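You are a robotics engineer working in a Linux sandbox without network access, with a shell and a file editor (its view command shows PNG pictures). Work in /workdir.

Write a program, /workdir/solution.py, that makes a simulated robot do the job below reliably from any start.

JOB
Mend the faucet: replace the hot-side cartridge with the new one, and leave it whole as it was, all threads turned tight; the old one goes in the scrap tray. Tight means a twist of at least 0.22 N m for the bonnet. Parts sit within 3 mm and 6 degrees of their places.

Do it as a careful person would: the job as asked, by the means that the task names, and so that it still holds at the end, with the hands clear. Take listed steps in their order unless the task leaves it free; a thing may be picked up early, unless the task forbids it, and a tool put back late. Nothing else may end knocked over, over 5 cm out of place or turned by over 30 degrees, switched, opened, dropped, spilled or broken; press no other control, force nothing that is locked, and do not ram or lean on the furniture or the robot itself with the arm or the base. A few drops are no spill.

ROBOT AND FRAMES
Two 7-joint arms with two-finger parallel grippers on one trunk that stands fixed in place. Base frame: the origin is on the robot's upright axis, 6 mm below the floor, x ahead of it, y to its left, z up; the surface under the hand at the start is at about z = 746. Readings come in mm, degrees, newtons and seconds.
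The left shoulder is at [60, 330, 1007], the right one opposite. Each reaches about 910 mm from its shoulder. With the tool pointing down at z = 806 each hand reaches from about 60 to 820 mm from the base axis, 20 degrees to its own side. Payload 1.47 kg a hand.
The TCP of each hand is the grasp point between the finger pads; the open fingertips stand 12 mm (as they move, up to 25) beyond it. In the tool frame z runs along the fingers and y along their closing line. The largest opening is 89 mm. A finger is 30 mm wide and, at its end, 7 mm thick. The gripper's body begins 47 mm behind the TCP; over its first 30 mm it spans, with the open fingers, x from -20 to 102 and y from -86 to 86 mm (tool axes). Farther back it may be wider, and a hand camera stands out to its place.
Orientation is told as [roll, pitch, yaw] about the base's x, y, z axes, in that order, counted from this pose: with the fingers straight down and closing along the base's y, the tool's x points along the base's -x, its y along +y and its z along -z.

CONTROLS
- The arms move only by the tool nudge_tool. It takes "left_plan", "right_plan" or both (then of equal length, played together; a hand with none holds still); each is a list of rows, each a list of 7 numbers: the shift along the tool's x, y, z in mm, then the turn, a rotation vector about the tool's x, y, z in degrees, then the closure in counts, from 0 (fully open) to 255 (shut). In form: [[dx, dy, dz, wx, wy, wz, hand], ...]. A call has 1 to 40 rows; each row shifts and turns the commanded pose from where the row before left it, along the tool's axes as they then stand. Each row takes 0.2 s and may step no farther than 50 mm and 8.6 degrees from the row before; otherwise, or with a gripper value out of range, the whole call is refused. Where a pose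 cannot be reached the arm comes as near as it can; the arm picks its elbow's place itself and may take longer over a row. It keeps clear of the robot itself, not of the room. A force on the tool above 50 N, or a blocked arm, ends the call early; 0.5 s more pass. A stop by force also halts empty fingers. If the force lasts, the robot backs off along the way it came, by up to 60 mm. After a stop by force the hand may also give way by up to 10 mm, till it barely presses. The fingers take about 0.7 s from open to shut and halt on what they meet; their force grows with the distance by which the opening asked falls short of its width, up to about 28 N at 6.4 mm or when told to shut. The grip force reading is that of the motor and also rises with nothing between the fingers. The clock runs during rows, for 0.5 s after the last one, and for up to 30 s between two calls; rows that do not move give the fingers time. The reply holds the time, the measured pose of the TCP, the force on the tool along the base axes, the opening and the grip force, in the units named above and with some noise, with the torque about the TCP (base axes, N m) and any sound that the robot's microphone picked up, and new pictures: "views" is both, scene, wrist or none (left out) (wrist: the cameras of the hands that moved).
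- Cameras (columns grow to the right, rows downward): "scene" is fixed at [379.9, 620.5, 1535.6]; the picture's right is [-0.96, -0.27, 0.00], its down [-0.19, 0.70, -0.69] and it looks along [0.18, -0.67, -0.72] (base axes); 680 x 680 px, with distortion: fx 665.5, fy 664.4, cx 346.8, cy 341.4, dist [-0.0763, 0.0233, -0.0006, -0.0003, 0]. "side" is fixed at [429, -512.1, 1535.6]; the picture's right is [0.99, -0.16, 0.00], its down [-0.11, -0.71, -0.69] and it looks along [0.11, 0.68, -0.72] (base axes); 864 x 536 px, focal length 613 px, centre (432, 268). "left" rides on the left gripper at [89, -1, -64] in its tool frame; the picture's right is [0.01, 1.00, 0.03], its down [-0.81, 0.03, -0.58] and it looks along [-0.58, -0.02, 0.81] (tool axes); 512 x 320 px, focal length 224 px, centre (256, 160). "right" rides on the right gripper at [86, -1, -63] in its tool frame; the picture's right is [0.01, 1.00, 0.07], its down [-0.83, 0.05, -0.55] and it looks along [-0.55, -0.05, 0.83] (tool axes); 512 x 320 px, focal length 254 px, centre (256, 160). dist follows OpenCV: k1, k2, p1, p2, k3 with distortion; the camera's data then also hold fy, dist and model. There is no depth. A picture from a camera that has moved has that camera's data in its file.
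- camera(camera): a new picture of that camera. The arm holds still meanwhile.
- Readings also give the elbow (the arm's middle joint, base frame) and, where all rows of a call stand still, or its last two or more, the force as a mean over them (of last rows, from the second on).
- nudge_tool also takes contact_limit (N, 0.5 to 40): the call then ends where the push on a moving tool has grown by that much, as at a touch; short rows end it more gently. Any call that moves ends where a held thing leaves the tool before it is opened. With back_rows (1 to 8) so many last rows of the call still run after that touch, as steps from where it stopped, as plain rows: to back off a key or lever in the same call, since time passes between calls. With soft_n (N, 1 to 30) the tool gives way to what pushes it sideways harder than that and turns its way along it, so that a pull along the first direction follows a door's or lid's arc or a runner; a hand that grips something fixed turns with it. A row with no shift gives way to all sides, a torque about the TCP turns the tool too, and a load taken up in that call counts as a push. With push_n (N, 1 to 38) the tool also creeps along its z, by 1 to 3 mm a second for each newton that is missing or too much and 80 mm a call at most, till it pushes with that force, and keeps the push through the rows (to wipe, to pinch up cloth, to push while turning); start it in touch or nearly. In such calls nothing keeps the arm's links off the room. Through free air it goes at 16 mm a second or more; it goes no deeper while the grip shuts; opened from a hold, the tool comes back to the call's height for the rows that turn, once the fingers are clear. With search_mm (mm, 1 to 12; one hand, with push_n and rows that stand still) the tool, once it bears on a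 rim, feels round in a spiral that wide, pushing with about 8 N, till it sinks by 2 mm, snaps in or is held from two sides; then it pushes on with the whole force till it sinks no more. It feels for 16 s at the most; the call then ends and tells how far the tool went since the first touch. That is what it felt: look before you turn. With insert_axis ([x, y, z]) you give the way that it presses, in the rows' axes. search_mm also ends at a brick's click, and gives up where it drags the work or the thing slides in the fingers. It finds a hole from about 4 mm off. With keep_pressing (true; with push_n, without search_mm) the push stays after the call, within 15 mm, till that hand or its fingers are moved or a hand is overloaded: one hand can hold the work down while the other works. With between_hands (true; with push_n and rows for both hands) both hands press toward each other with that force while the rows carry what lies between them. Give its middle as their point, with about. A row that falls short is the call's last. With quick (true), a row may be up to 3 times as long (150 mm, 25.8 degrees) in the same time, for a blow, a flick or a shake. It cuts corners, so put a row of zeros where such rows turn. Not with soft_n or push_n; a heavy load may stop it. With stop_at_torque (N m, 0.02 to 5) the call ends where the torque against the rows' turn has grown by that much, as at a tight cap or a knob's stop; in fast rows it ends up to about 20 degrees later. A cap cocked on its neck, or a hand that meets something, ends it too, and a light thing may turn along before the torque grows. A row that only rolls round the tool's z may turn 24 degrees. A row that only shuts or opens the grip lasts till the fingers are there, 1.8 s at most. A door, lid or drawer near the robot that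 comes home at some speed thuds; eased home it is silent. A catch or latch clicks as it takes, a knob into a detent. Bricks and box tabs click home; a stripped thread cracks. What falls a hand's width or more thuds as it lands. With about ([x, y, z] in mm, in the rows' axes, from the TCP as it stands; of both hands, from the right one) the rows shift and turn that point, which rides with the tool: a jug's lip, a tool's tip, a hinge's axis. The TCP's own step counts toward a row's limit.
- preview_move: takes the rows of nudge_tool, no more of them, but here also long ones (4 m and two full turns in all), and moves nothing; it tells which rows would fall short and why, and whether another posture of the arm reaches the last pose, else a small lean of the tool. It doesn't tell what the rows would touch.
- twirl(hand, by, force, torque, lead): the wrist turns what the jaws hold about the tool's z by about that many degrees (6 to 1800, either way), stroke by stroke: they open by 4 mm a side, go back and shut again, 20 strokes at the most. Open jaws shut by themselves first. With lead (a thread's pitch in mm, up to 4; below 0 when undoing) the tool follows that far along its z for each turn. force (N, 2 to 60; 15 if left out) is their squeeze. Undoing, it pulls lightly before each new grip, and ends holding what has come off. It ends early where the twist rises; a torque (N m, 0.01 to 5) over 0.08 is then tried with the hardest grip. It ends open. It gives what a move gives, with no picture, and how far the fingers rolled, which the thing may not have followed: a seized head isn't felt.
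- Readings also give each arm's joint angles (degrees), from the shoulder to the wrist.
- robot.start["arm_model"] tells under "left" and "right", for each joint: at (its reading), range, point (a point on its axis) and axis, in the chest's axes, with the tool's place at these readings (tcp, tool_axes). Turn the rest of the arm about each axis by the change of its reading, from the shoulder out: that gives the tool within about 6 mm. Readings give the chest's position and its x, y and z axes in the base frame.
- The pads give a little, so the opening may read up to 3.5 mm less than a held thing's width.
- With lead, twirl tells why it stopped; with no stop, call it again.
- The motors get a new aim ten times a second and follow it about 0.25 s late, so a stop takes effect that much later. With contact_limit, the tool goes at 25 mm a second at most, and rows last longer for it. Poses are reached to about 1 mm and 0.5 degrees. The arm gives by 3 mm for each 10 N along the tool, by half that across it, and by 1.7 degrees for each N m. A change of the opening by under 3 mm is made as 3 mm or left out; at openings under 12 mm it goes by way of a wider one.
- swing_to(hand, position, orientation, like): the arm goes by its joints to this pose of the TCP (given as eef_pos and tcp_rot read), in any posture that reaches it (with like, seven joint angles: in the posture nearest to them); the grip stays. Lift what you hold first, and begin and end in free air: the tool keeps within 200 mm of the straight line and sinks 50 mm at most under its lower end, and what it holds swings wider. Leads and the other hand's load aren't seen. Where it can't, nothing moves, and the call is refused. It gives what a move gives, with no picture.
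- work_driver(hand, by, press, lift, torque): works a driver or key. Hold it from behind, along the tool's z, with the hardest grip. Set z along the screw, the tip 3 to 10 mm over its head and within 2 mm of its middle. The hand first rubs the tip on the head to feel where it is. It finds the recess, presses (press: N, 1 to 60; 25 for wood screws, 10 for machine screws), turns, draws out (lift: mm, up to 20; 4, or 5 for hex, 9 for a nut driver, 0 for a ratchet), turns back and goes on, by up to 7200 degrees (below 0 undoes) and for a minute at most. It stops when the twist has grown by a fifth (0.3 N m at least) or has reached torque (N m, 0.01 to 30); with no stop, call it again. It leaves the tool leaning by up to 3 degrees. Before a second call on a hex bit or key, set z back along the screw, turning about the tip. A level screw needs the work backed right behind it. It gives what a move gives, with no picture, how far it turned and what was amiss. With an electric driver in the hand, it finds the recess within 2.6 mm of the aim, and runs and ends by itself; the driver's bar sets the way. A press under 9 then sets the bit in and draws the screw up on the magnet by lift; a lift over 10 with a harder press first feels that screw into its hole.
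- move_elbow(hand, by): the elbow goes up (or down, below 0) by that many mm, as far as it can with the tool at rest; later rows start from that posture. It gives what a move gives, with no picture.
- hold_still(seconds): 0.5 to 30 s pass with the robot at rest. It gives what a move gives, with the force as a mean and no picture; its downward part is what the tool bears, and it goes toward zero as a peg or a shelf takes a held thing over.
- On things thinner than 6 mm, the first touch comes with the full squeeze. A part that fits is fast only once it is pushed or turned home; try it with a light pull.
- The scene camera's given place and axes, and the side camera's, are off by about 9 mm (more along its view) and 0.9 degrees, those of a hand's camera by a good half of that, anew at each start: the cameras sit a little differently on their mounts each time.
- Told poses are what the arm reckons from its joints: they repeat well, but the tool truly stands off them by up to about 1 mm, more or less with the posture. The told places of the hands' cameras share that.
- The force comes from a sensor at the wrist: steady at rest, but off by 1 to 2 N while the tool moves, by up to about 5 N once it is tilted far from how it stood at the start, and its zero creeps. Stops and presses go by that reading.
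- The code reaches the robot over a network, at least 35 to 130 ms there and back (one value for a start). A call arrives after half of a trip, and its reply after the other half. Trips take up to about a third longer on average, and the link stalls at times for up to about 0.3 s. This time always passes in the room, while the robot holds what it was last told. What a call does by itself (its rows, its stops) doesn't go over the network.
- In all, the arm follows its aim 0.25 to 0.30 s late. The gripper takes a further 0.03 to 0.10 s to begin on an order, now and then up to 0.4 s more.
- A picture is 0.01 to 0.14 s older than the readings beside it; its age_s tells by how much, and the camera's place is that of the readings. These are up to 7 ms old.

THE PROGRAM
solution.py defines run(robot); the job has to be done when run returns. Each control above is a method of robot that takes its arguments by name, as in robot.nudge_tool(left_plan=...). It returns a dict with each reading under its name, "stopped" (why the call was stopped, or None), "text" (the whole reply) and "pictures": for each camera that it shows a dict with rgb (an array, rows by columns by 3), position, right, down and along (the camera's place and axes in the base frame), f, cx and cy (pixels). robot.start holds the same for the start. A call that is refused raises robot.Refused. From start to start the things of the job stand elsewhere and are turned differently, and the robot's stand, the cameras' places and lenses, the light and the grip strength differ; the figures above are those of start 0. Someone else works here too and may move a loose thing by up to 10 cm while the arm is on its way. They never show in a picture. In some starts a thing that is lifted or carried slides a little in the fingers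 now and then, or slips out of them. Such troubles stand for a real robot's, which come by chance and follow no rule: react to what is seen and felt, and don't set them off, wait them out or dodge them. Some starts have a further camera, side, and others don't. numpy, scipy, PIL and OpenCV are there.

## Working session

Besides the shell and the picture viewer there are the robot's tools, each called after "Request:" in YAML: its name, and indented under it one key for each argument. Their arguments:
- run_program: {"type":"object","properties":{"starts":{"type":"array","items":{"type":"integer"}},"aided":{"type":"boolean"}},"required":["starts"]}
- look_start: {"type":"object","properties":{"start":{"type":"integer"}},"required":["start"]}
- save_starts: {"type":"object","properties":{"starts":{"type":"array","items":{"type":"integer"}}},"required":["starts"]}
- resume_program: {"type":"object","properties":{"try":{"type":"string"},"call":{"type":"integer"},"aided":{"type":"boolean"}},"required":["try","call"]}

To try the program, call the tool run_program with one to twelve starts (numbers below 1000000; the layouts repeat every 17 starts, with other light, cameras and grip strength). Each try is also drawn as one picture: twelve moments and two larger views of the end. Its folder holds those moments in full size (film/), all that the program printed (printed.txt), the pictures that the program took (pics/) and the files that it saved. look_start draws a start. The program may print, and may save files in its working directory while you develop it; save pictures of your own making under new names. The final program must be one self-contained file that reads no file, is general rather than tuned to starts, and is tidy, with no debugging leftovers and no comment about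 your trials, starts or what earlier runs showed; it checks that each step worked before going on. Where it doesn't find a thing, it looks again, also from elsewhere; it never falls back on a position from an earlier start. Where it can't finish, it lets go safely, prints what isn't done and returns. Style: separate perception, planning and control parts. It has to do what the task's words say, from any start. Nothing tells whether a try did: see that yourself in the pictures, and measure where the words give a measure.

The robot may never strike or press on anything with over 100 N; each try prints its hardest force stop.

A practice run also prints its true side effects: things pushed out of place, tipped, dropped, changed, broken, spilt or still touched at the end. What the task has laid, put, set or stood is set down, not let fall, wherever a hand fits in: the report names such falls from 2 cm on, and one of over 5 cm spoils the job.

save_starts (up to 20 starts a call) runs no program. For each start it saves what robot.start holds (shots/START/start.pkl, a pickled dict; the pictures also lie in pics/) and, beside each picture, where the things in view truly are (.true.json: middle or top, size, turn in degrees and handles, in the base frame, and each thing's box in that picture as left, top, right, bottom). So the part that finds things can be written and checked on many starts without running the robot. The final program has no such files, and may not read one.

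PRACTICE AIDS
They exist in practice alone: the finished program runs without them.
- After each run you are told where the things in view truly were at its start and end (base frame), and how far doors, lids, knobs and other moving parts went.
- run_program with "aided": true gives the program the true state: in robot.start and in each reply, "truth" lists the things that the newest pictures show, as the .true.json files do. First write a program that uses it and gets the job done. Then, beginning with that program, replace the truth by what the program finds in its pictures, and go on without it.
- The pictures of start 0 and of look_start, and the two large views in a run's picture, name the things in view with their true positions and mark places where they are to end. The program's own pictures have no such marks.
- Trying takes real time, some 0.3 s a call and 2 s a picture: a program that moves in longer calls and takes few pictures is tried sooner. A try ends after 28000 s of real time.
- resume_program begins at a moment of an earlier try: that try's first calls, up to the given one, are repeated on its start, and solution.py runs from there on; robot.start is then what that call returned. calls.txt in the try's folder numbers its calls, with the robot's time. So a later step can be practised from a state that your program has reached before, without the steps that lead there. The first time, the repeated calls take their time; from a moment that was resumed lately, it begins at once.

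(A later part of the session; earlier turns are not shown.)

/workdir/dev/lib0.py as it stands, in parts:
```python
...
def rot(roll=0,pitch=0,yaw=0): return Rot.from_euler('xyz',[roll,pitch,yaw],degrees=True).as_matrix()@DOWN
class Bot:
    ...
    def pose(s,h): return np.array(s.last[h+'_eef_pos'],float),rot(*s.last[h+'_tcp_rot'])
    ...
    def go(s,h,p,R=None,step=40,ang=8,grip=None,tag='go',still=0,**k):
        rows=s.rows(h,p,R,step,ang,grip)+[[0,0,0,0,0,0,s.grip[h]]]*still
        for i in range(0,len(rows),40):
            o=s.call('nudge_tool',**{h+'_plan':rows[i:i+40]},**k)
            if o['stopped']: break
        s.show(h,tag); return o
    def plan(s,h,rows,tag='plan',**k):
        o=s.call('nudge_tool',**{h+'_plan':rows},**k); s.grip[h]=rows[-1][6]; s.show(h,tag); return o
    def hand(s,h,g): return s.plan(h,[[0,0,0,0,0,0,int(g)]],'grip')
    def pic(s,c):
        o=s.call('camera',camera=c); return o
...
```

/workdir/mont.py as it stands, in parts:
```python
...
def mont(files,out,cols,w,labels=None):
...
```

View /workdir/my/m.png

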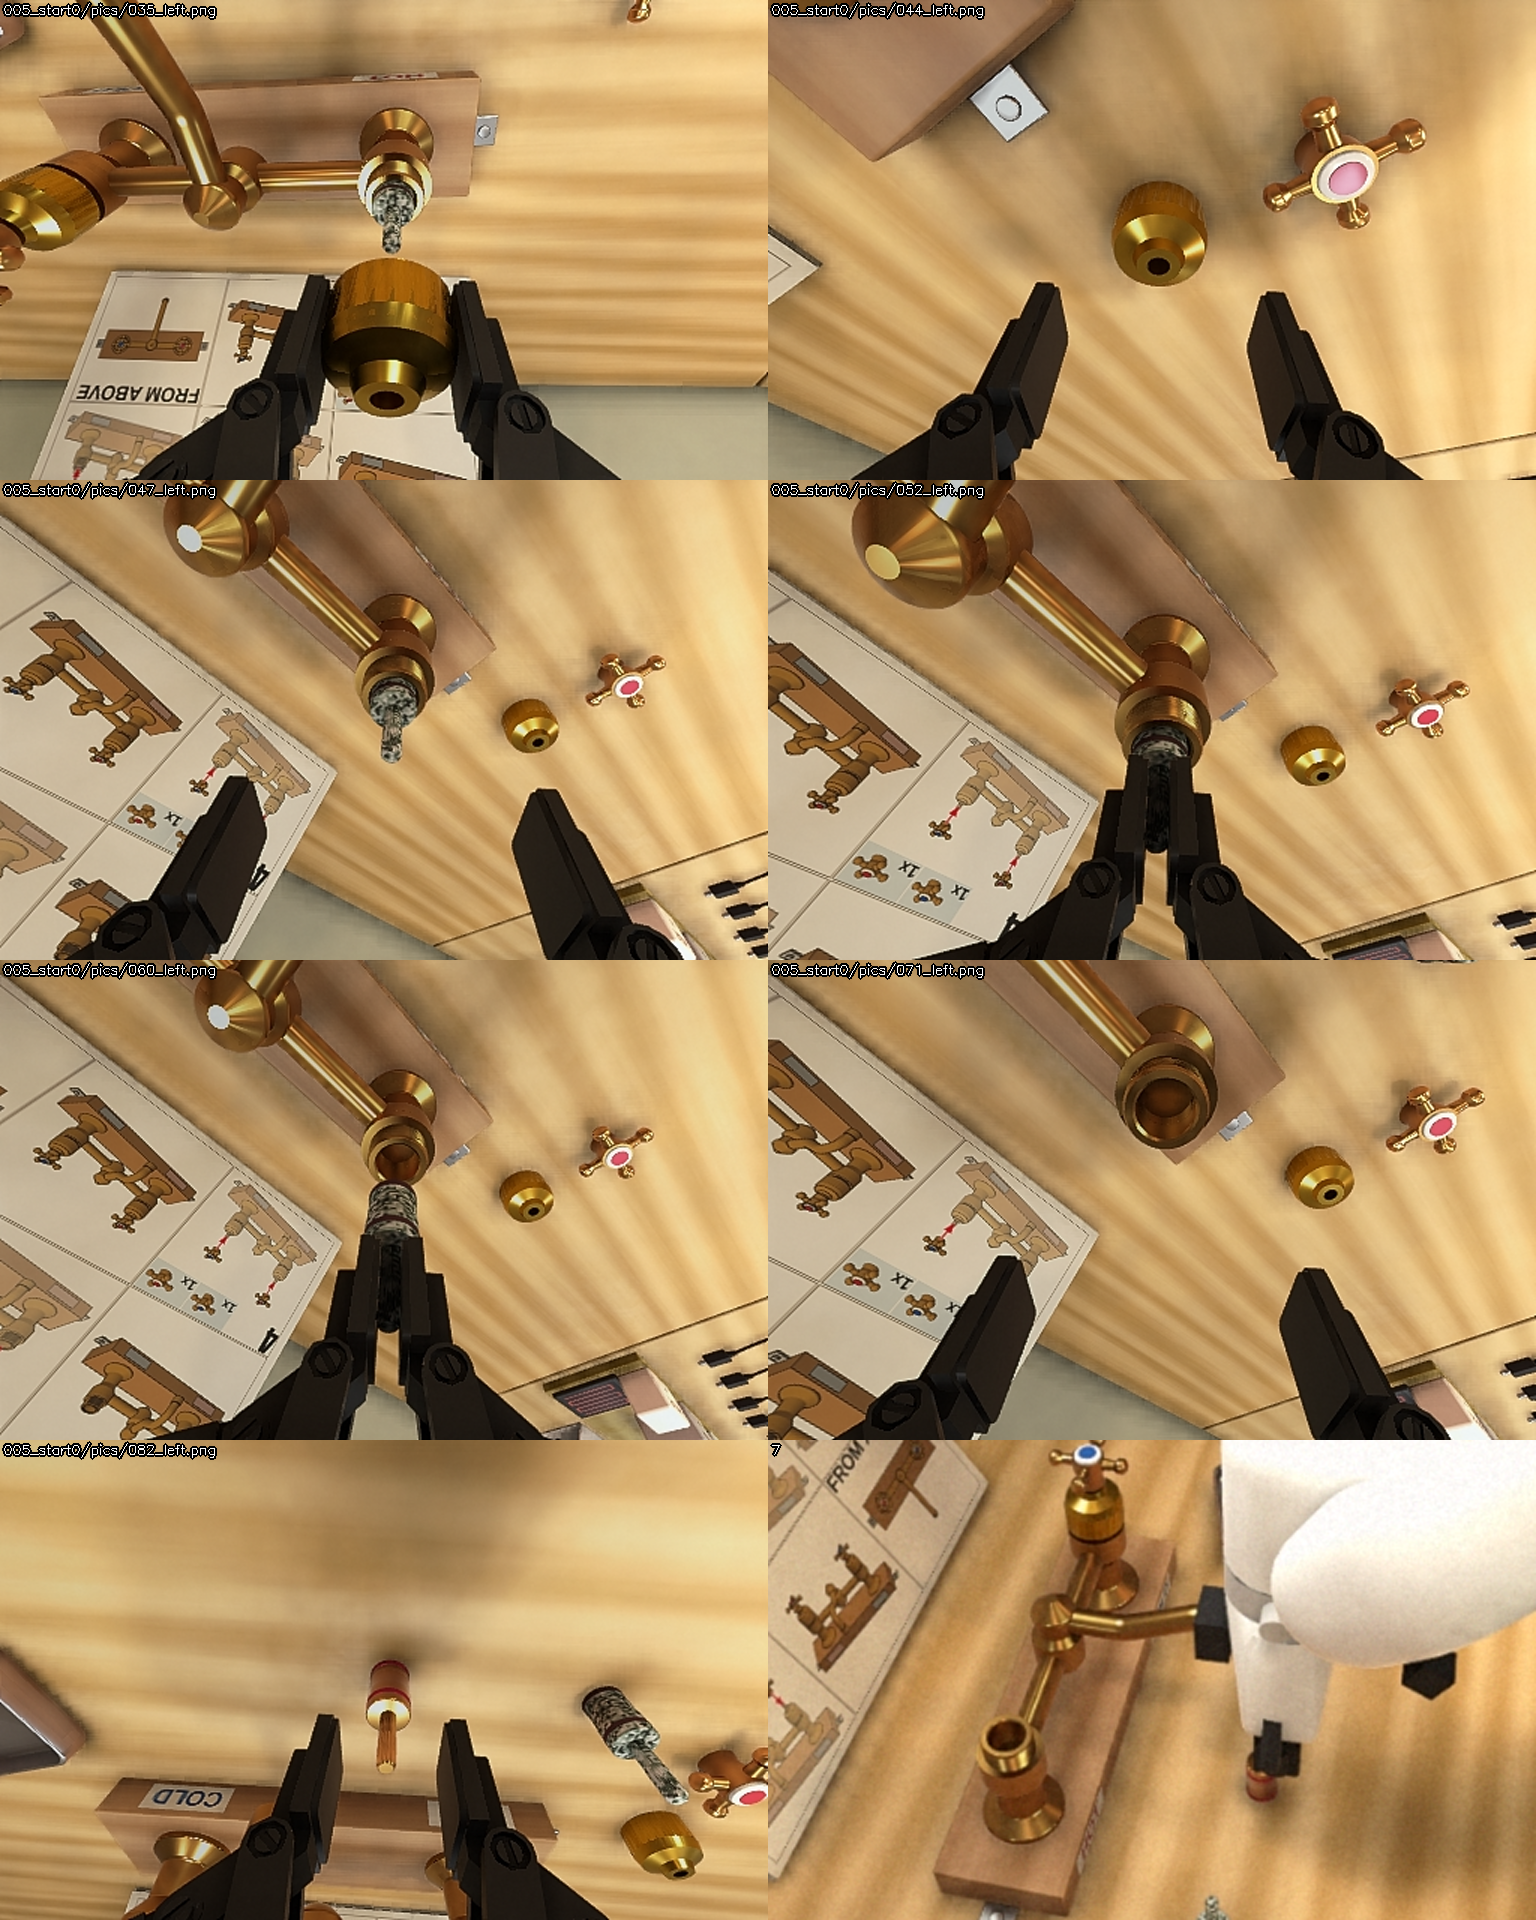

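```bash
cd /workdir && cat > dev/e4.py <<'E'
import pickle
def run(robot):
    b=Bot(robot); L='left'; R='right'; rec=[]
    def snap(c,tag):
        o=b.pic(c); rec.append(dict(tag=tag,cam=c,pic=o['pictures'][c],L=b.pose(L),R=b.pose(R),w=b.last['left_gripper_width']))
    H=np.array([633.7,226,926.])
    # calibration views
    for d,y,p,r in [([-40,-100,110],10,0,0),([0,0,50],10,0,0),([0,0,25],45,0,0),([0,0,25],135,0,0),([0,-100,110],180,0,0),([0,0,25],225,0,0),([0,0,60],270,0,0),([0,0,25],315,0,0)]:
        b.go(L,H+d,rot(r,p,y),still=2); snap(L,'cal')
    b.go(L,H+[0,0,60],rot(0,0,180));b.go(L,H+[0,0,60],rot(0,0,45))
    b.go(L,H+[-40,-80,80],rot(0,-30,20),still=2); snap(L,'cal')
    b.go(L,H+[-160,-100,80],rot(0,-30,10),still=2); snap(L,'cal')
    b.go(L,H+[0,0,60],rot(0,0,45))
    for i in range(2): b.plan(L,[[0,0,0,0,0,0,0]])
    for v in ([.3,0,0],[0,.3,0],[0,0,.3]):
        for i in range(4): b.plan(L,[[*v,0,0,0,0]])
    b.go(L,[450,250,1100],rot(0,0,0))
    b.go(R,[400,-60,1280],rot())
    z=np.array([0,-1.,0]); x=np.array([-0.83,0,-0.55]); x/=np.linalg.norm(x)
    Rl=np.c_[x,np.cross(z,x),z]
    b.go(L,[480,100,1090],Rl); b.go(L,[480,-130,1090],Rl,still=2); snap(R,'hand')
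    b.go(L,[480,-130,1090],Rl@Rot.from_euler('z',-90,degrees=True).as_matrix(),still=2); snap(R,'hand')
    b.hand(L,130); snap(R,'hand'); b.hand(L,230); snap(R,'hand')
    print(robot.preview_move(left_plan=[[0,0,-300,0,0,0,0],[0,0,900,0,0,0,0]]))
    pickle.dump(rec,open('rec.pkl','wb'))
E
cat dev/lib0.py dev/e4.py > solution.py
```

```text
(no output)
```

Request:
run_program:
  starts: [0]

```text
start 0: the program ran to its end; ended at 60 s after 49 calls; force stops 0; side effects: none; picture: runs/006_start0/film.png
truly, at the start (base frame, mm): new cartridge middle [479.0, 150.0, 782.0], turned 15.0 degrees; bonnet middle [634.0, 226.0, 876.0], turned -137.0 degrees; hot cross handle middle [634.0, 226.0, 912.0], turned -87.0 degrees; bonnet middle [646.0, 14.0, 874.0], turned -87.0 degrees; cold cross handle middle [646.0, 14.0, 912.0], turned -87.0 degrees; scrap dish top [540.0, -120.0, 750.0], turned -70.0 degrees; scrap tray middle [540.0, -120.0, 758.0], turned -70.0 degrees
truly, at the end (base frame, mm): new cartridge middle [479.0, 150.0, 782.0], turned 15.0 degrees; bonnet middle [634.0, 226.0, 876.0], turned -137.0 degrees; hot cross handle middle [634.0, 226.0, 912.0], turned -87.0 degrees; bonnet middle [646.0, 14.0, 874.0], turned -87.0 degrees; cold cross handle middle [646.0, 14.0, 912.0], turned -87.0 degrees; scrap dish top [540.0, -120.0, 750.0], turned -70.0 degrees; scrap tray middle [540.0, -120.0, 758.0], turned -70.0 degrees; dark slat middle [619.0, -342.0, 754.0], turned -168.0 degrees
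[0.01, 0.04, 0.01] w 88.8 0.0 q [51, 31, -54, 84, 25, 77, -140]  []
31 plan t 40.2 [633.4, 225.5, 985.3] [0.1, -0.2, 44.8] F [0.3, 0.0, -0.1] M [0.01, 0.05, 0.01] w 88.8 0.1 q [51, 31, -54, 84, 25, 77, -140]  []
32 plan t 41.0 [633.4, 225.5, 985.3] [0.1, -0.2, 44.8] F [0.3, -0.1, -0.2] M [0.02, 0.05, 0.01] w 88.8 0.0 q [51, 31, -54, 84, 25, 77, -140]  []
33 plan t 41.9 [631.9, 226.1, 985.3] [0.1, -0.2, 44.8] F [0.4, -0.1, -0.2] M [0.03, 0.06, 0.02] w 88.8 0.0 q [51, 31, -55, 85, 25, 76, -140]  []
34 plan t 42.7 [632.0, 226.0, 985.2] [0.1, -0.2, 44.8] F [0.4, -0.2, -0.3] M [0.04, 0.07, 0.01] w 88.8 0.1 q [51, 31, -55, 85, 25, 76, -140]  []
35 plan t 43.6 [631.9, 226.0, 984.2] [0.1, -0.2, 44.8] F [0.3, -0.2, -0.2] M [0.04, 0.05, 0.01] w 88.8 0.1 q [51, 31, -54, 85, 25, 76, -140]  []
36 plan t 44.4 [632.0, 226.0, 984.2] [0.1, -0.2, 44.8] F [0.3, -0.2, -0.2] M [0.05, 0.06, 0.02] w 88.8 0.0 q [51, 31, -54, 85, 25, 76, -140]  []
37 plan t 45.2 [632.0, 226.0, 984.2] [0.1, -0.2, 44.8] F [0.2, -0.3, -0.2] M [0.06, 0.05, 0.02] w 88.8 0.2 q [51, 31, -54, 85, 25, 76, -140]  []
38 go t 47.0 [450.6, 250.4, 1100.1] [-0.1, 0.1, 0.0] F [0.5, -0.5, -0.1] M [0.08, 0.1, 0.0] w 88.8 0.1 q [71, -24, -47, 110, -17, 87, -151]  []
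39 go t 48.5 [400.1, -60.3, 1280.6] [0.1, -0.1, 0.1] F [0.0, -0.2, 0.0] M [0.03, 0.01, -0.01] w 88.8 0.1 q [47, 9, -12, 49, 2, 120, -143]  []
40 go t 51.5 [480.3, 99.1, 1090.6] [-90.3, -33.6, -0.1] F [0.7, -0.1, 0.1] M [0.04, 0.02, -0.11] w 88.8 0.1 q [107, -109, -77, 135, -37, 37, -175]  []
41 go t 53.8 [481.0, -130.4, 1088.8] [-89.9, -33.5, 0.1] F [0.6, 0.2, 0.3] M [0.07, 0.0, -0.11] w 88.8 0.0 q [146, -93, -85, 119, -54, 7, -159]  []
43 go t 57.3 [480.2, -130.1, 1089.9] [-89.7, 56.7, 0.1] F [0.6, -0.1, 0.1] M [0.03, 0.0, -0.11] w 88.8 0.0 q [144, -83, -84, 124, -15, 1, -99]  []
45 grip t 58.6 [480.2, -130.1, 1089.9] [-89.7, 56.6, 0.1] F [0.7, -0.1, 0.2] M [0.04, 0.0, -0.12] w 43.2 0.2 q [144, -83, -84, 124, -15, 1, -99]  []
47 grip t 60.0 [480.2, -130.1, 1089.9] [-89.7, 56.6, 0.1] F [0.5, 0.0, 0.2] M [0.05, 0.0, -0.09] w 8.9 0.1 q [144, -83, -84, 124, -15, 1, -99]  []
{'stopped': None, 'text': 'left hand would fall short: row 2 (row 2: joint 1 at its end (1 is at the shoulder); short by 437.0 mm and 0.0 degrees; no clear posture reaches the last pose from here)', 'left hand would fall short': 'row 2 (row 2: joint 1 at its end (1 is at the shoulder); short by 437.0 mm and 0.0 degrees; no clear posture reaches the last pose from here)', 'pictures': {}}
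```

```bash
cd /workdir && d=$(ls -d runs/*|tail -1); echo $d; cat $d/printed.txt | sed 's/F .* q/ q/'| cut -c1-200 | head -28;  ls $d
```

```text
runs/006_start0
1 go t 2.6 [594.0, 125.6, 1035.9] [-0.1, 0.1, 9.8]  q [49, 22, -37, 80, 13, 81, -157]  []
3 go t 4.6 [633.2, 227.1, 976.7] [-0.1, 0.0, 10.1]  q [40, 26, -39, 86, 17, 73, -170]  []
5 go t 6.7 [633.7, 226.0, 951.2] [0.0, -0.1, 45.2]  q [45, 29, -45, 89, 21, 70, -137]  []
7 go t 10.2 [633.8, 225.7, 951.0] [-0.1, 0.0, 135.1]  q [55, 37, -61, 88, 33, 74, -55]  []
9 go t 12.5 [632.8, 126.1, 1036.0] [-0.2, 0.0, 179.7]  q [57, 43, -66, 66, 38, 92, 0]  []
11 go t 14.8 [633.7, 226.1, 950.7] [-0.1, -0.3, -135.0]  q [60, 47, -74, 86, 45, 81, 28]  []
13 go t 17.2 [634.0, 226.0, 985.9] [0.3, 0.1, -90.0]  q [61, 50, -82, 82, 49, 88, 72]  []
15 go t 19.5 [633.5, 224.9, 951.1] [-0.1, 0.1, -45.0]  q [62, 57, -85, 85, 56, 89, 113]  []
17 go t 23.6 [634.1, 226.8, 987.5] [0.0, -0.1, 179.9]  q [57, 40, -69, 83, 37, 82, -12]  []
18 go t 27.6 [633.2, 226.8, 985.7] [-0.1, 0.0, 44.9]  q [44, 27, -44, 85, 19, 75, -137]  []
19 go t 29.7 [594.0, 145.2, 1006.0] [-0.2, -30.0, 20.2]  q [78, 4, -54, 115, -25, 42, -119]  []
21 go t 31.6 [473.5, 125.8, 1006.1] [0.0, -30.2, 10.2]  q [80, -23, -41, 134, -49, 52, -103]  []
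23 go t 33.5 [634.6, 225.3, 985.3] [0.2, -0.1, 44.7]  q [50, 32, -54, 84, 26, 77, -140]  []
24 plan t 34.4 [634.4, 225.5, 985.1] [0.1, -0.2, 44.8]  q [50, 31, -54, 84, 26, 77, -140]  []
25 plan t 35.2 [634.4, 225.5, 985.1] [0.1, -0.2, 44.8]  q [50, 31, -54, 84, 26, 77, -140]  []
26 plan t 36.0 [634.4, 225.5, 985.1] [0.1, -0.2, 44.8]  q [50, 31, -54, 84, 26, 77, -140]  []
27 plan t 36.9 [634.4, 225.5, 985.1] [0.1, -0.2, 44.8]  q [50, 31, -54, 84, 26, 77, -140]  []
28 plan t 37.7 [633.4, 225.6, 985.4] [0.1, -0.2, 44.8]  q [51, 31, -54, 84, 25, 77, -140]  []
29 plan t 38.5 [633.4, 225.5, 985.3] [0.1, -0.2, 44.8]  q [51, 31, -54, 84, 25, 77, -140]  []
30 plan t 39.4 [633.4, 225.5, 985.3] [0.1, -0.2, 44.8]  q [51, 31, -54, 84, 25, 77, -140]  []
31 plan t 40.2 [633.4, 225.5, 985.3] [0.1, -0.2, 44.8]  q [51, 31, -54, 84, 25, 77, -140]  []
32 plan t 41.0 [633.4, 225.5, 985.3] [0.1, -0.2, 44.8]  q [51, 31, -54, 84, 25, 77, -140]  []
33 plan t 41.9 [631.9, 226.1, 985.3] [0.1, -0.2, 44.8]  q [51, 31, -55, 85, 25, 76, -140]  []
34 plan t 42.7 [632.0, 226.0, 985.2] [0.1, -0.2, 44.8]  q [51, 31, -55, 85, 25, 76, -140]  []
35 plan t 43.6 [631.9, 226.0, 984.2] [0.1, -0.2, 44.8]  q [51, 31, -54, 85, 25, 76, -140]  []
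36 plan t 44.4 [632.0, 226.0, 984.2] [0.1, -0.2, 44.8]  q [51, 31, -54, 85, 25, 76, -140]  []
37 plan t 45.2 [632.0, 226.0, 984.2] [0.1, -0.2, 44.8]  q [51, 31, -54, 85, 25, 76, -140]  []
38 go t 47.0 [450.6, 250.4, 1100.1] [-0.1, 0.1, 0.0]  q [71, -24, -47, 110, -17, 87, -151]  []
calls.txt
film
film.png
pics
printed.txt
rec.pkl
solution.py
```

```bash
cd /workdir && cat > dev/geo.py <<'E'
import numpy as np, cv2, pickle
def proj(p,X):
    X=np.atleast_2d(X)-p['position']; z=X@p['along']; x=X@p['right']/z; y=X@p['down']/z
    if 'dist' in p:
        k1,k2,p1,p2,k3=p['dist']; r=x*x+y*y; g=1+k1*r+k2*r*r
        x,y=x*g+2*p1*x*y+p2*(r+2*x*x),y*g+p1*(r+2*y*y)+2*p2*x*y
    return np.c_[p['cx']+p['f']*x,p['cy']+p.get('fy',p['f'])*y]
E
cat > /tmp/a.py <<'E'
import sys; sys.path[:0]=['/workdir','/workdir/dev']
from geo import *; import mont
rec=pickle.load(open('runs/006_start0/rec.pkl','rb'))
out=[]
for i,r in enumerate([r for r in rec if r['tag']=='hand']):
    p=r['pic']; S=2
    im=cv2.resize(p['rgb'][...,::-1],None,fx=S,fy=S,interpolation=cv2.INTER_CUBIC)
    t,R=r['L']; ax=0 if i==0 else 1
    for a in range(-120,161,20):
        for z in range(-260,41,20):
            v=np.zeros(3); v[ax]=a; v[2]=z
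            u=(proj(p,t+R@v)[0]*S).astype(int)
            cv2.circle(im,tuple(u),2 if a%100==0 or z%100==0 else 1,(0,0,255) if a%100==0 or z%100==0 else (255,100,0),-1)
    out.append(im)
mont.mont(out,'my/m.png',2,900)
E
python3 /tmp/a.py
```

```text
(no output)
```

View /workdir/my/m.png

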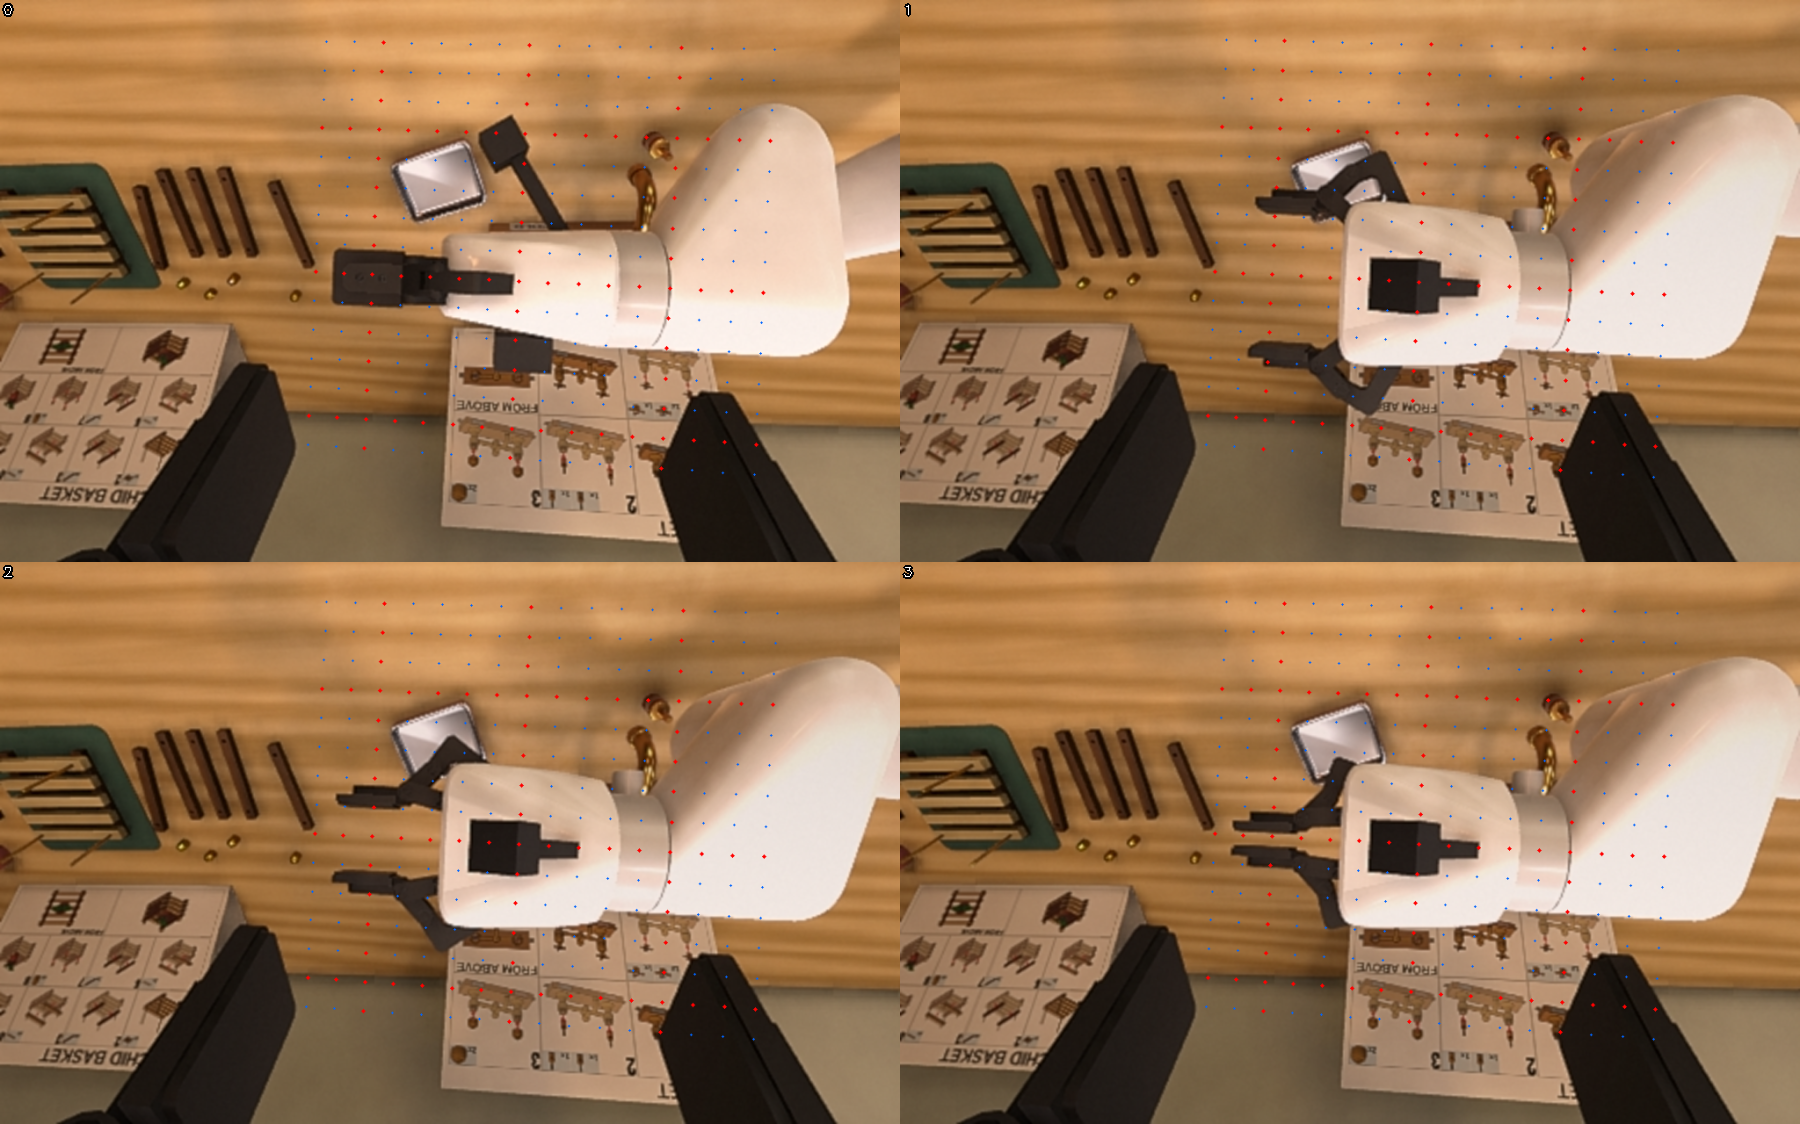

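```bash
cd /workdir && cat > /tmp/a.py <<'E'
import sys; sys.path[:0]=['/workdir','/workdir/dev']
from geo import *; import mont
from scipy.optimize import least_squares
from scipy.spatial.transform import Rotation as Rot
rec=[r for r in pickle.load(open('runs/006_start0/rec.pkl','rb')) if r['tag']=='cal']
P=[np.array([633.7,226,926.]),np.array([646,14.4,926.])]
obs=[];tiles=[]
for i,r in enumerate(rec):
    p=r['pic']
    for k in (0,1):
        u=proj(p,P[k])[0]
        if not(15<u[0]<497 and 15<u[1]<305) or (P[k]-p['position'])@p['along']<30: continue
        g=np.arange(-20,20.01,.25); X=P[k]+np.stack([*np.meshgrid(g,g),np.zeros((161,161))],-1)
        uv=proj(p,X.reshape(-1,3)).reshape(161,161,2).astype('f')-0.5
        t=cv2.remap(p['rgb'],uv,None,cv2.INTER_CUBIC); tiles.append(t[...,::-1].copy()); t=t.astype('f')+5
        m=(t[...,0]>1.6*t[...,1])&(t[...,2]>.85*t[...,1]) if k==0 else (t[...,2]>1.4*t[...,0])
        n,lab,st,c=cv2.connectedComponentsWithStats(m.astype('u1'))
        if n<2: continue
        j=1+st[1:,4].argmax(); rad=np.sqrt(st[j,4]/np.pi)/4
        print(i,k,c[j]/4-20,rad)
        if rad>5.5: obs.append((i,k,P[k]+[*(c[j]/4-20),0]))
mont.mont(tiles,'my/m.png',8,161)
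def fix(r,x):
    p=dict(r['pic']); A=np.array([p['right'],p['down'],p['along']]).T
    p['position']=p['position']+r['L'][1]@x[:3]; A=A@Rot.from_rotvec(x[3:6],degrees=True).as_matrix()
    p['right'],p['down'],p['along']=A.T; return p
def res(x,n=99):
    out=[]
    for i,k,X in obs:
        if i>=n: continue
        p=fix(rec[i],x); Q=x[6+3*k:9+3*k]
        out+=list((proj(p,Q)-proj(rec[i]['pic'],X))[0]*((Q-p['position'])@p['along'])/p['f'])
    return np.r_[out,x[:3]*.3/5,x[3:6]*.3/.5]
for n in (8,99):
    s=least_squares(res,np.r_[np.zeros(6),P[0],P[1]],args=(n,)); print(s.x.round(2)); print(s.fun.round(2)); print((np.sqrt(np.diag(np.linalg.inv(s.jac.T@s.jac)))*.3).round(2))
pickle.dump(([fix(r,s.x) for r in rec],s.x),open('/tmp/cal0.pkl','wb'))
E
python3 /tmp/a.py
```

```text
0 0 [6.29057836 2.48134328] 6.530966601401967
0 1 [5.2963006  2.01058632] 6.53857756611179
1 0 [5.10905882 1.52129412] 6.501963684825124
2 0 [3.78424956 4.16350349] 6.752621061175284
3 0 [-4.30679312  4.21085135] 6.715692964889464
4 0 [-6.00787306  0.01998547] 6.407961869245868
4 1 [-6.38738739 -0.49448198] 6.645712656141624
5 0 [-4.35746655 -3.569918  ] 6.789348303997239
6 0 [-0.38716309 -5.40886249] 6.5991492863489505
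6 1 [ -0.03827362 -10.23417869] 6.53857756611179
7 0 [ 3.63266219 -3.78098434] 6.668126590452394
8 0 [9.69833909 7.19639776] 6.790813262112033
8 1 [7.82435622 1.48508584] 6.808368172735264
9 0 [16.19094227  7.93397478] 5.475473715116874
9 1 [13.27097187 -0.16508951] 6.236464480623772
[ 4.3500e+00  4.9000e-01  4.8000e-01  4.1000e-01 -2.2000e-01 -2.3000e-01
  6.3332e+02  2.2628e+02  9.2546e+02  6.4582e+02  1.5130e+01  9.2555e+02]
[ 0.12  0.02 -0.12  0.06 -0.2   0.02  0.15 -0.04 -0.06  0.04  0.05 -0.08
 -0.09  0.03  0.02  0.07  0.12 -0.01  0.03 -0.05 -0.02 -0.08  0.26  0.03
  0.03  0.25 -0.13 -0.14]
[0.38 0.32 4.94 0.12 0.09 0.12 0.14 0.14 4.95 0.38 0.41 4.99]
[ 4.3900e+00  5.1000e-01 -5.4000e-01  4.1000e-01 -2.4000e-01 -3.9000e-01
  6.3325e+02  2.2629e+02  9.2637e+02  6.4622e+02  1.5380e+01  9.2640e+02]
[ 0.12  0.21  0.36  0.06 -0.16 -0.06  0.17 -0.11 -0.06  0.05  0.27 -0.27
 -0.12 -0.06 -0.08  0.07  0.08 -0.03  0.03 -0.26 -0.11 -0.16  0.06  0.25
 -0.38  0.   -0.18  0.31  0.26  0.03 -0.03  0.25 -0.14 -0.23]
[0.33 0.29 0.65 0.09 0.08 0.09 0.13 0.13 0.65 0.32 0.34 0.58]
```

View /workdir/my/m.png

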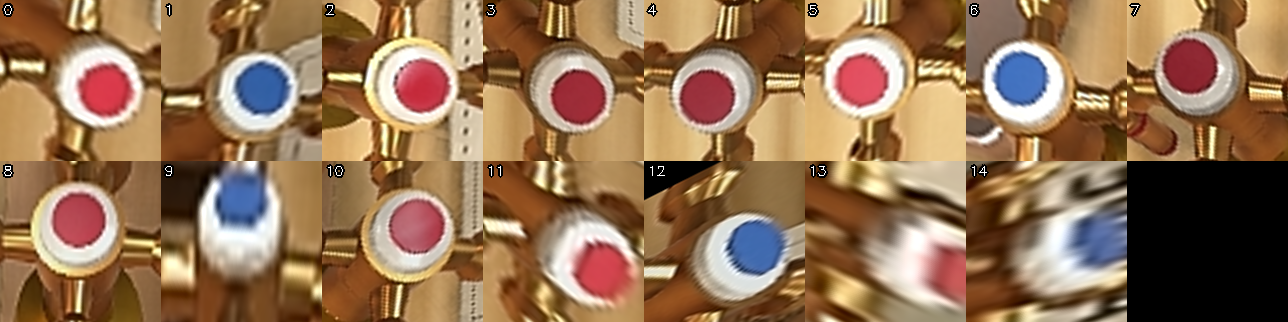

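```bash
cd /workdir && cat >> dev/geo.py <<'E'
import json
from scipy.spatial.transform import Rotation as Rot
def load(f):
    p={k:(np.array(v) if isinstance(v,list) else v) for k,v in json.load(open(f+'.json')).items()}
    p['rgb']=cv2.imread(f+'.png')[...,::-1].copy(); return p
def fix0(p):
    "start 0 left camera correction"
    x=np.array([4.37,.5,-.3,.41,-.23,-.3]); p=dict(p)
    A=np.array([p['right'],p['down'],p['along']]).T
    T=np.array([[0.01,1,0.03],[-0.81,0.03,-0.58],[-0.58,-0.02,0.81]]).T
    p['position']=p['position']+A@T.T@x[:3]; A=A@Rot.from_rotvec(x[3:],degrees=True).as_matrix()
    p['right'],p['down'],p['along']=A.T; return p
def ray(p,u,v):
    d=p['along']+p['right']*(u-p['cx'])/p['f']+p['down']*(v-p['cy'])/p['f']; return d/np.linalg.norm(d)
def onz(p,u,v,z):
    d=ray(p,u,v); return p['position']+d*(z-p['position'][2])/d[2]
def circ(c,r,n=60):
    a=np.linspace(0,2*np.pi,n); return np.array(c)+r*np.c_[np.cos(a),np.sin(a),0*a]
def draw(p,curves,S=2,col=(0,255,0),box=None,dots=False):
    im=cv2.resize(p['rgb'][...,::-1],None,fx=S,fy=S,interpolation=cv2.INTER_CUBIC)
    for c in curves:
        c=np.array(c,float)
        if ((c-p['position'])@p['along']).min()<10: continue
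        u=proj(p,c)*S-.5
        if dots:
            for q in u: cv2.circle(im,tuple((q*16).astype(int)),12,col,-1,cv2.LINE_AA,4)
        else: cv2.polylines(im,[(u*16).astype('i')],False,col,1,cv2.LINE_AA,4)
    if box is not None:
        c,w=box; u=(proj(p,c)[0]*S).astype(int); w=int(w*S)
        im=cv2.copyMakeBorder(im,w,w,w,w,0)[u[1]:u[1]+2*w,u[0]:u[0]+2*w]
    return im
E
cat > /tmp/a.py <<'E'
import sys; sys.path[:0]=['/workdir','/workdir/dev']
from geo import *; import mont
V,x=pickle.load(open('/tmp/cal0.pkl','rb'))
hot=np.array([633.3,226.3,746.]);cold=np.array([646,15,746.]);mid=(hot+cold)/2
u=(hot-cold)/np.linalg.norm(hot-cold); b=np.array([u[1],-u[0],0]); F=lambda P: mid+np.array(P,float)@np.array([b,u,[0,0,1]])
C=[]
for z in(0,25): C.append(F([[-37,-148,z],[-37,148,z],[37,148,z],[37,-148,z],[-37,-148,z]]))
C.append(F([[0,0,80],[0,0,138]]));C.append(F([[0,-106,90],[0,106,90]]))
C.append(F([[0,0,120],[-40,0,125],[-90,0,148],[-115,0,148],[-140,0,132],[-145,0,105]]))
for z,r in((25,29),(85,20),(107,20),(111,22.3),(131,22.3)): C.append(circ(hot+[0,0,z],r))
C.append(F([[122,-175,0],[122,175,0],[250,175,240],[250,-175,240],[122,-175,0]]))
mont.mont([draw(V[i],C) for i in(0,4,6,7,8,9)],'my/m.png',2,900)
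E
python3 /tmp/a.py
```

```text
(no output)
```

View /workdir/my/m.png

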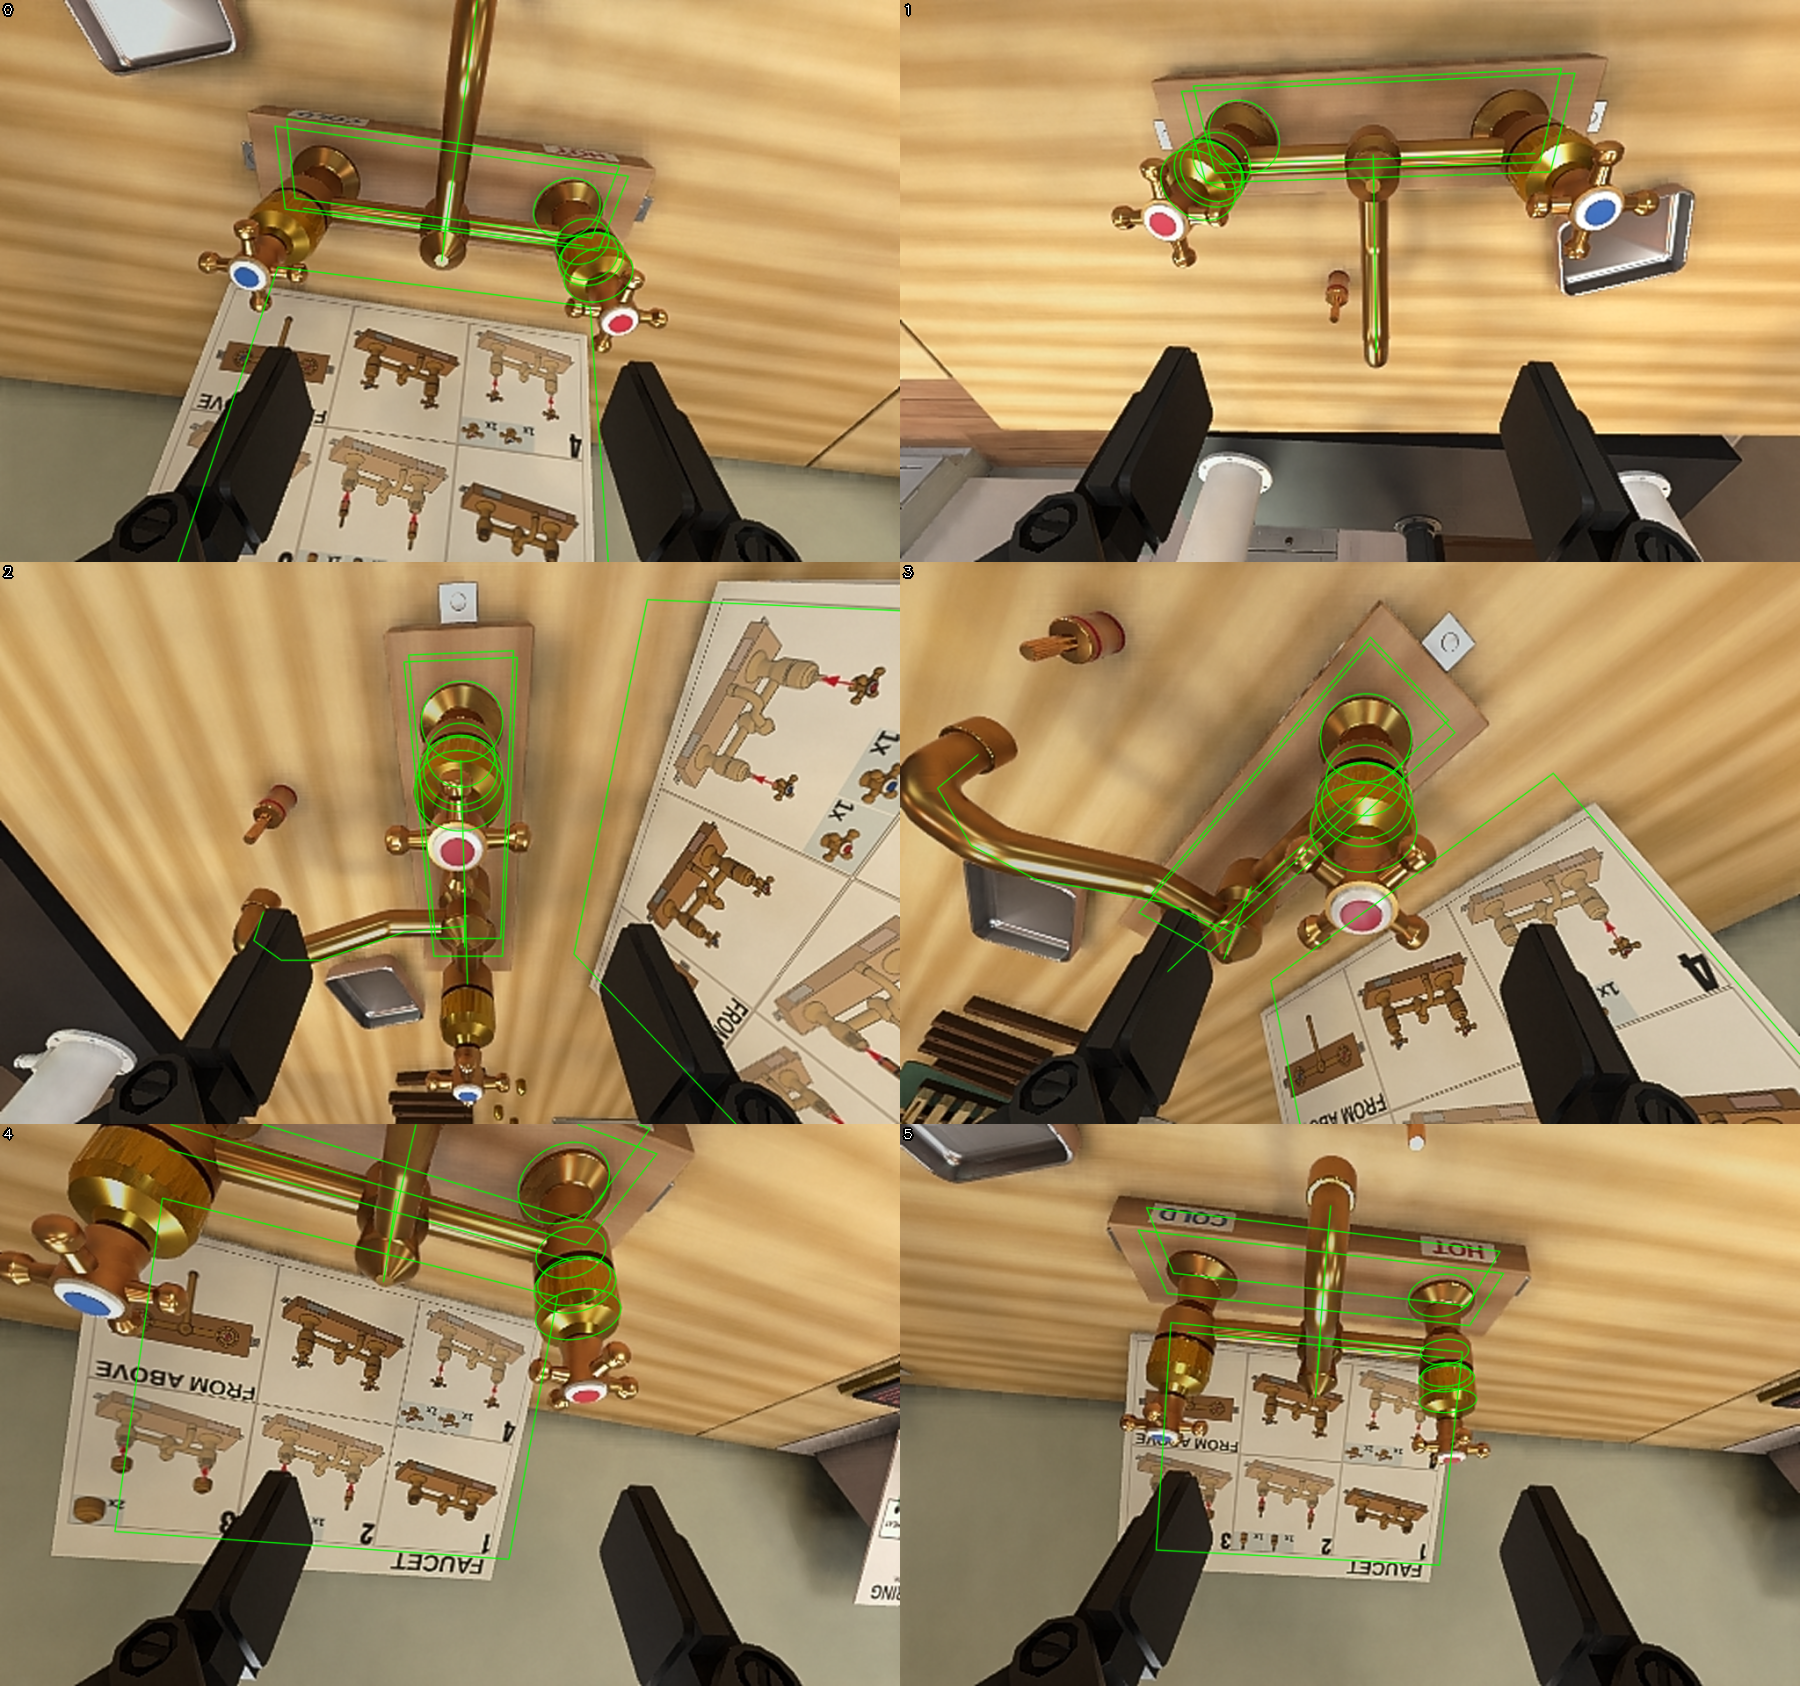

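```bash
cd /workdir && cat > /tmp/a.py <<'E'
import sys; sys.path[:0]=['/workdir','/workdir/dev']
from geo import *; import mont
np.set_printoptions(suppress=True,precision=1)
V,x=pickle.load(open('/tmp/cal0.pkl','rb'))
hot=np.array([633.3,226.3,746.]);cold=np.array([646,15,746.]);mid=(hot+cold)/2
u=(hot-cold)/np.linalg.norm(hot-cold); b=np.array([u[1],-u[0],0]); A=np.array([b,u,[0,0,1]]); loc=lambda X:A@(X-mid)
k=512/900
def tri(*o):
    M=np.zeros((3,3));r=np.zeros(3)
    for i,a,c in o:
        d=ray(V[i],a*k,c*k);Q=np.eye(3)-np.outer(d,d);M+=Q;r+=Q@V[i]['position']
    return np.linalg.solve(M,r)
print('block',loc(onz(V[6],385*k,(632-562)*k,771)),loc(onz(V[6],534*k,(625-562)*k,771)),'tab',loc(onz(V[6],440*k,(583-562)*k,748)))
print('leaf foot',onz(V[0],588*k,336*k,746),onz(V[0],235*k,285*k,746),onz(V[7],(1594-900)*k,(803-562)*k,746),onz(V[7],(1261-900)*k,(1012-562)*k,746))
print('leaf top',tri((8,491,1580-1124),(9,1429-900,1582-1124)),tri((8,52,1555-1124),(9,1090-900,1560-1124)))
P='runs/005_start0/pics/'
T=[]
def rings(c,prof): return [circ(np.array(c)+[0,0,z],r) for z,r in prof]
cart=[(0,11.4),(36,11.4),(71,4.4)]
for f in('079_left','082_left'):
    T.append(draw(fix0(load(P+f)),rings([479,150.3,746.3],cart),S=6,box=([479,150,780],50),dots=True))
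T.append(draw(fix0(load('runs/003_start0/pics/035_left')),rings([479,150.3,746.3],cart),S=6,box=([479,150,780],50),dots=True))
bon=[(0,22.4),(22,22.4),(31,11),(37.3,9.5),(37.3,5)]
T.append(draw(fix0(load(P+'044_left')),rings([600,379.3,746.3],bon),S=6,box=([600,379,765],50),dots=True))
T.append(draw(fix0(load(P+'035_left')),rings([634,226.3,948],bon),S=5,box=([634,226,965],60),dots=True))
han=[(0,9),(25,11.5),(28.8,6.6)]
def handle(c,yaw):
    c=np.array(c);return rings(c,han)+[circ(c+[25*np.cos(a),25*np.sin(a),19],5.5,20) for a in np.radians(yaw+np.arange(4)*90)]
T.append(draw(fix0(load(P+'044_left')),handle([520,380,746.3],3),S=5,box=([520,380,765],60),dots=True))
T.append(draw(fix0(load('runs/003_start0/pics/050_left')),handle([634,226.3,933.4],4),S=4,box=([634,226,950],75),dots=True))
sock=[(107,20),(122,15.5),(122,12.2)]
T.append(draw(fix0(load(P+'071_left')),rings(hot,sock),S=6,box=(hot+[0,0,110],50),dots=True))
T.append(draw(fix0(load(P+'047_left')),rings(hot,sock)+rings(hot+[0,0,97],cart),S=6,box=(hot+[0,0,130],50),dots=True))
mont.mont(T,'my/m.png',3,560)
E
python3 /tmp/a.py
```

```text
block [-47.2 166.   25. ] [ 46.3 166.2  25. ] tab [-12.1 189.8   2. ]
leaf foot [792.7 316.9 746. ] [807.3 -97.1 746. ] [793.6 313.  746. ] [ 802.8 -103.1  746. ]
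leaf top [ 931.7  315.  1004.8] [1788.4 -462.9  980.5]
```

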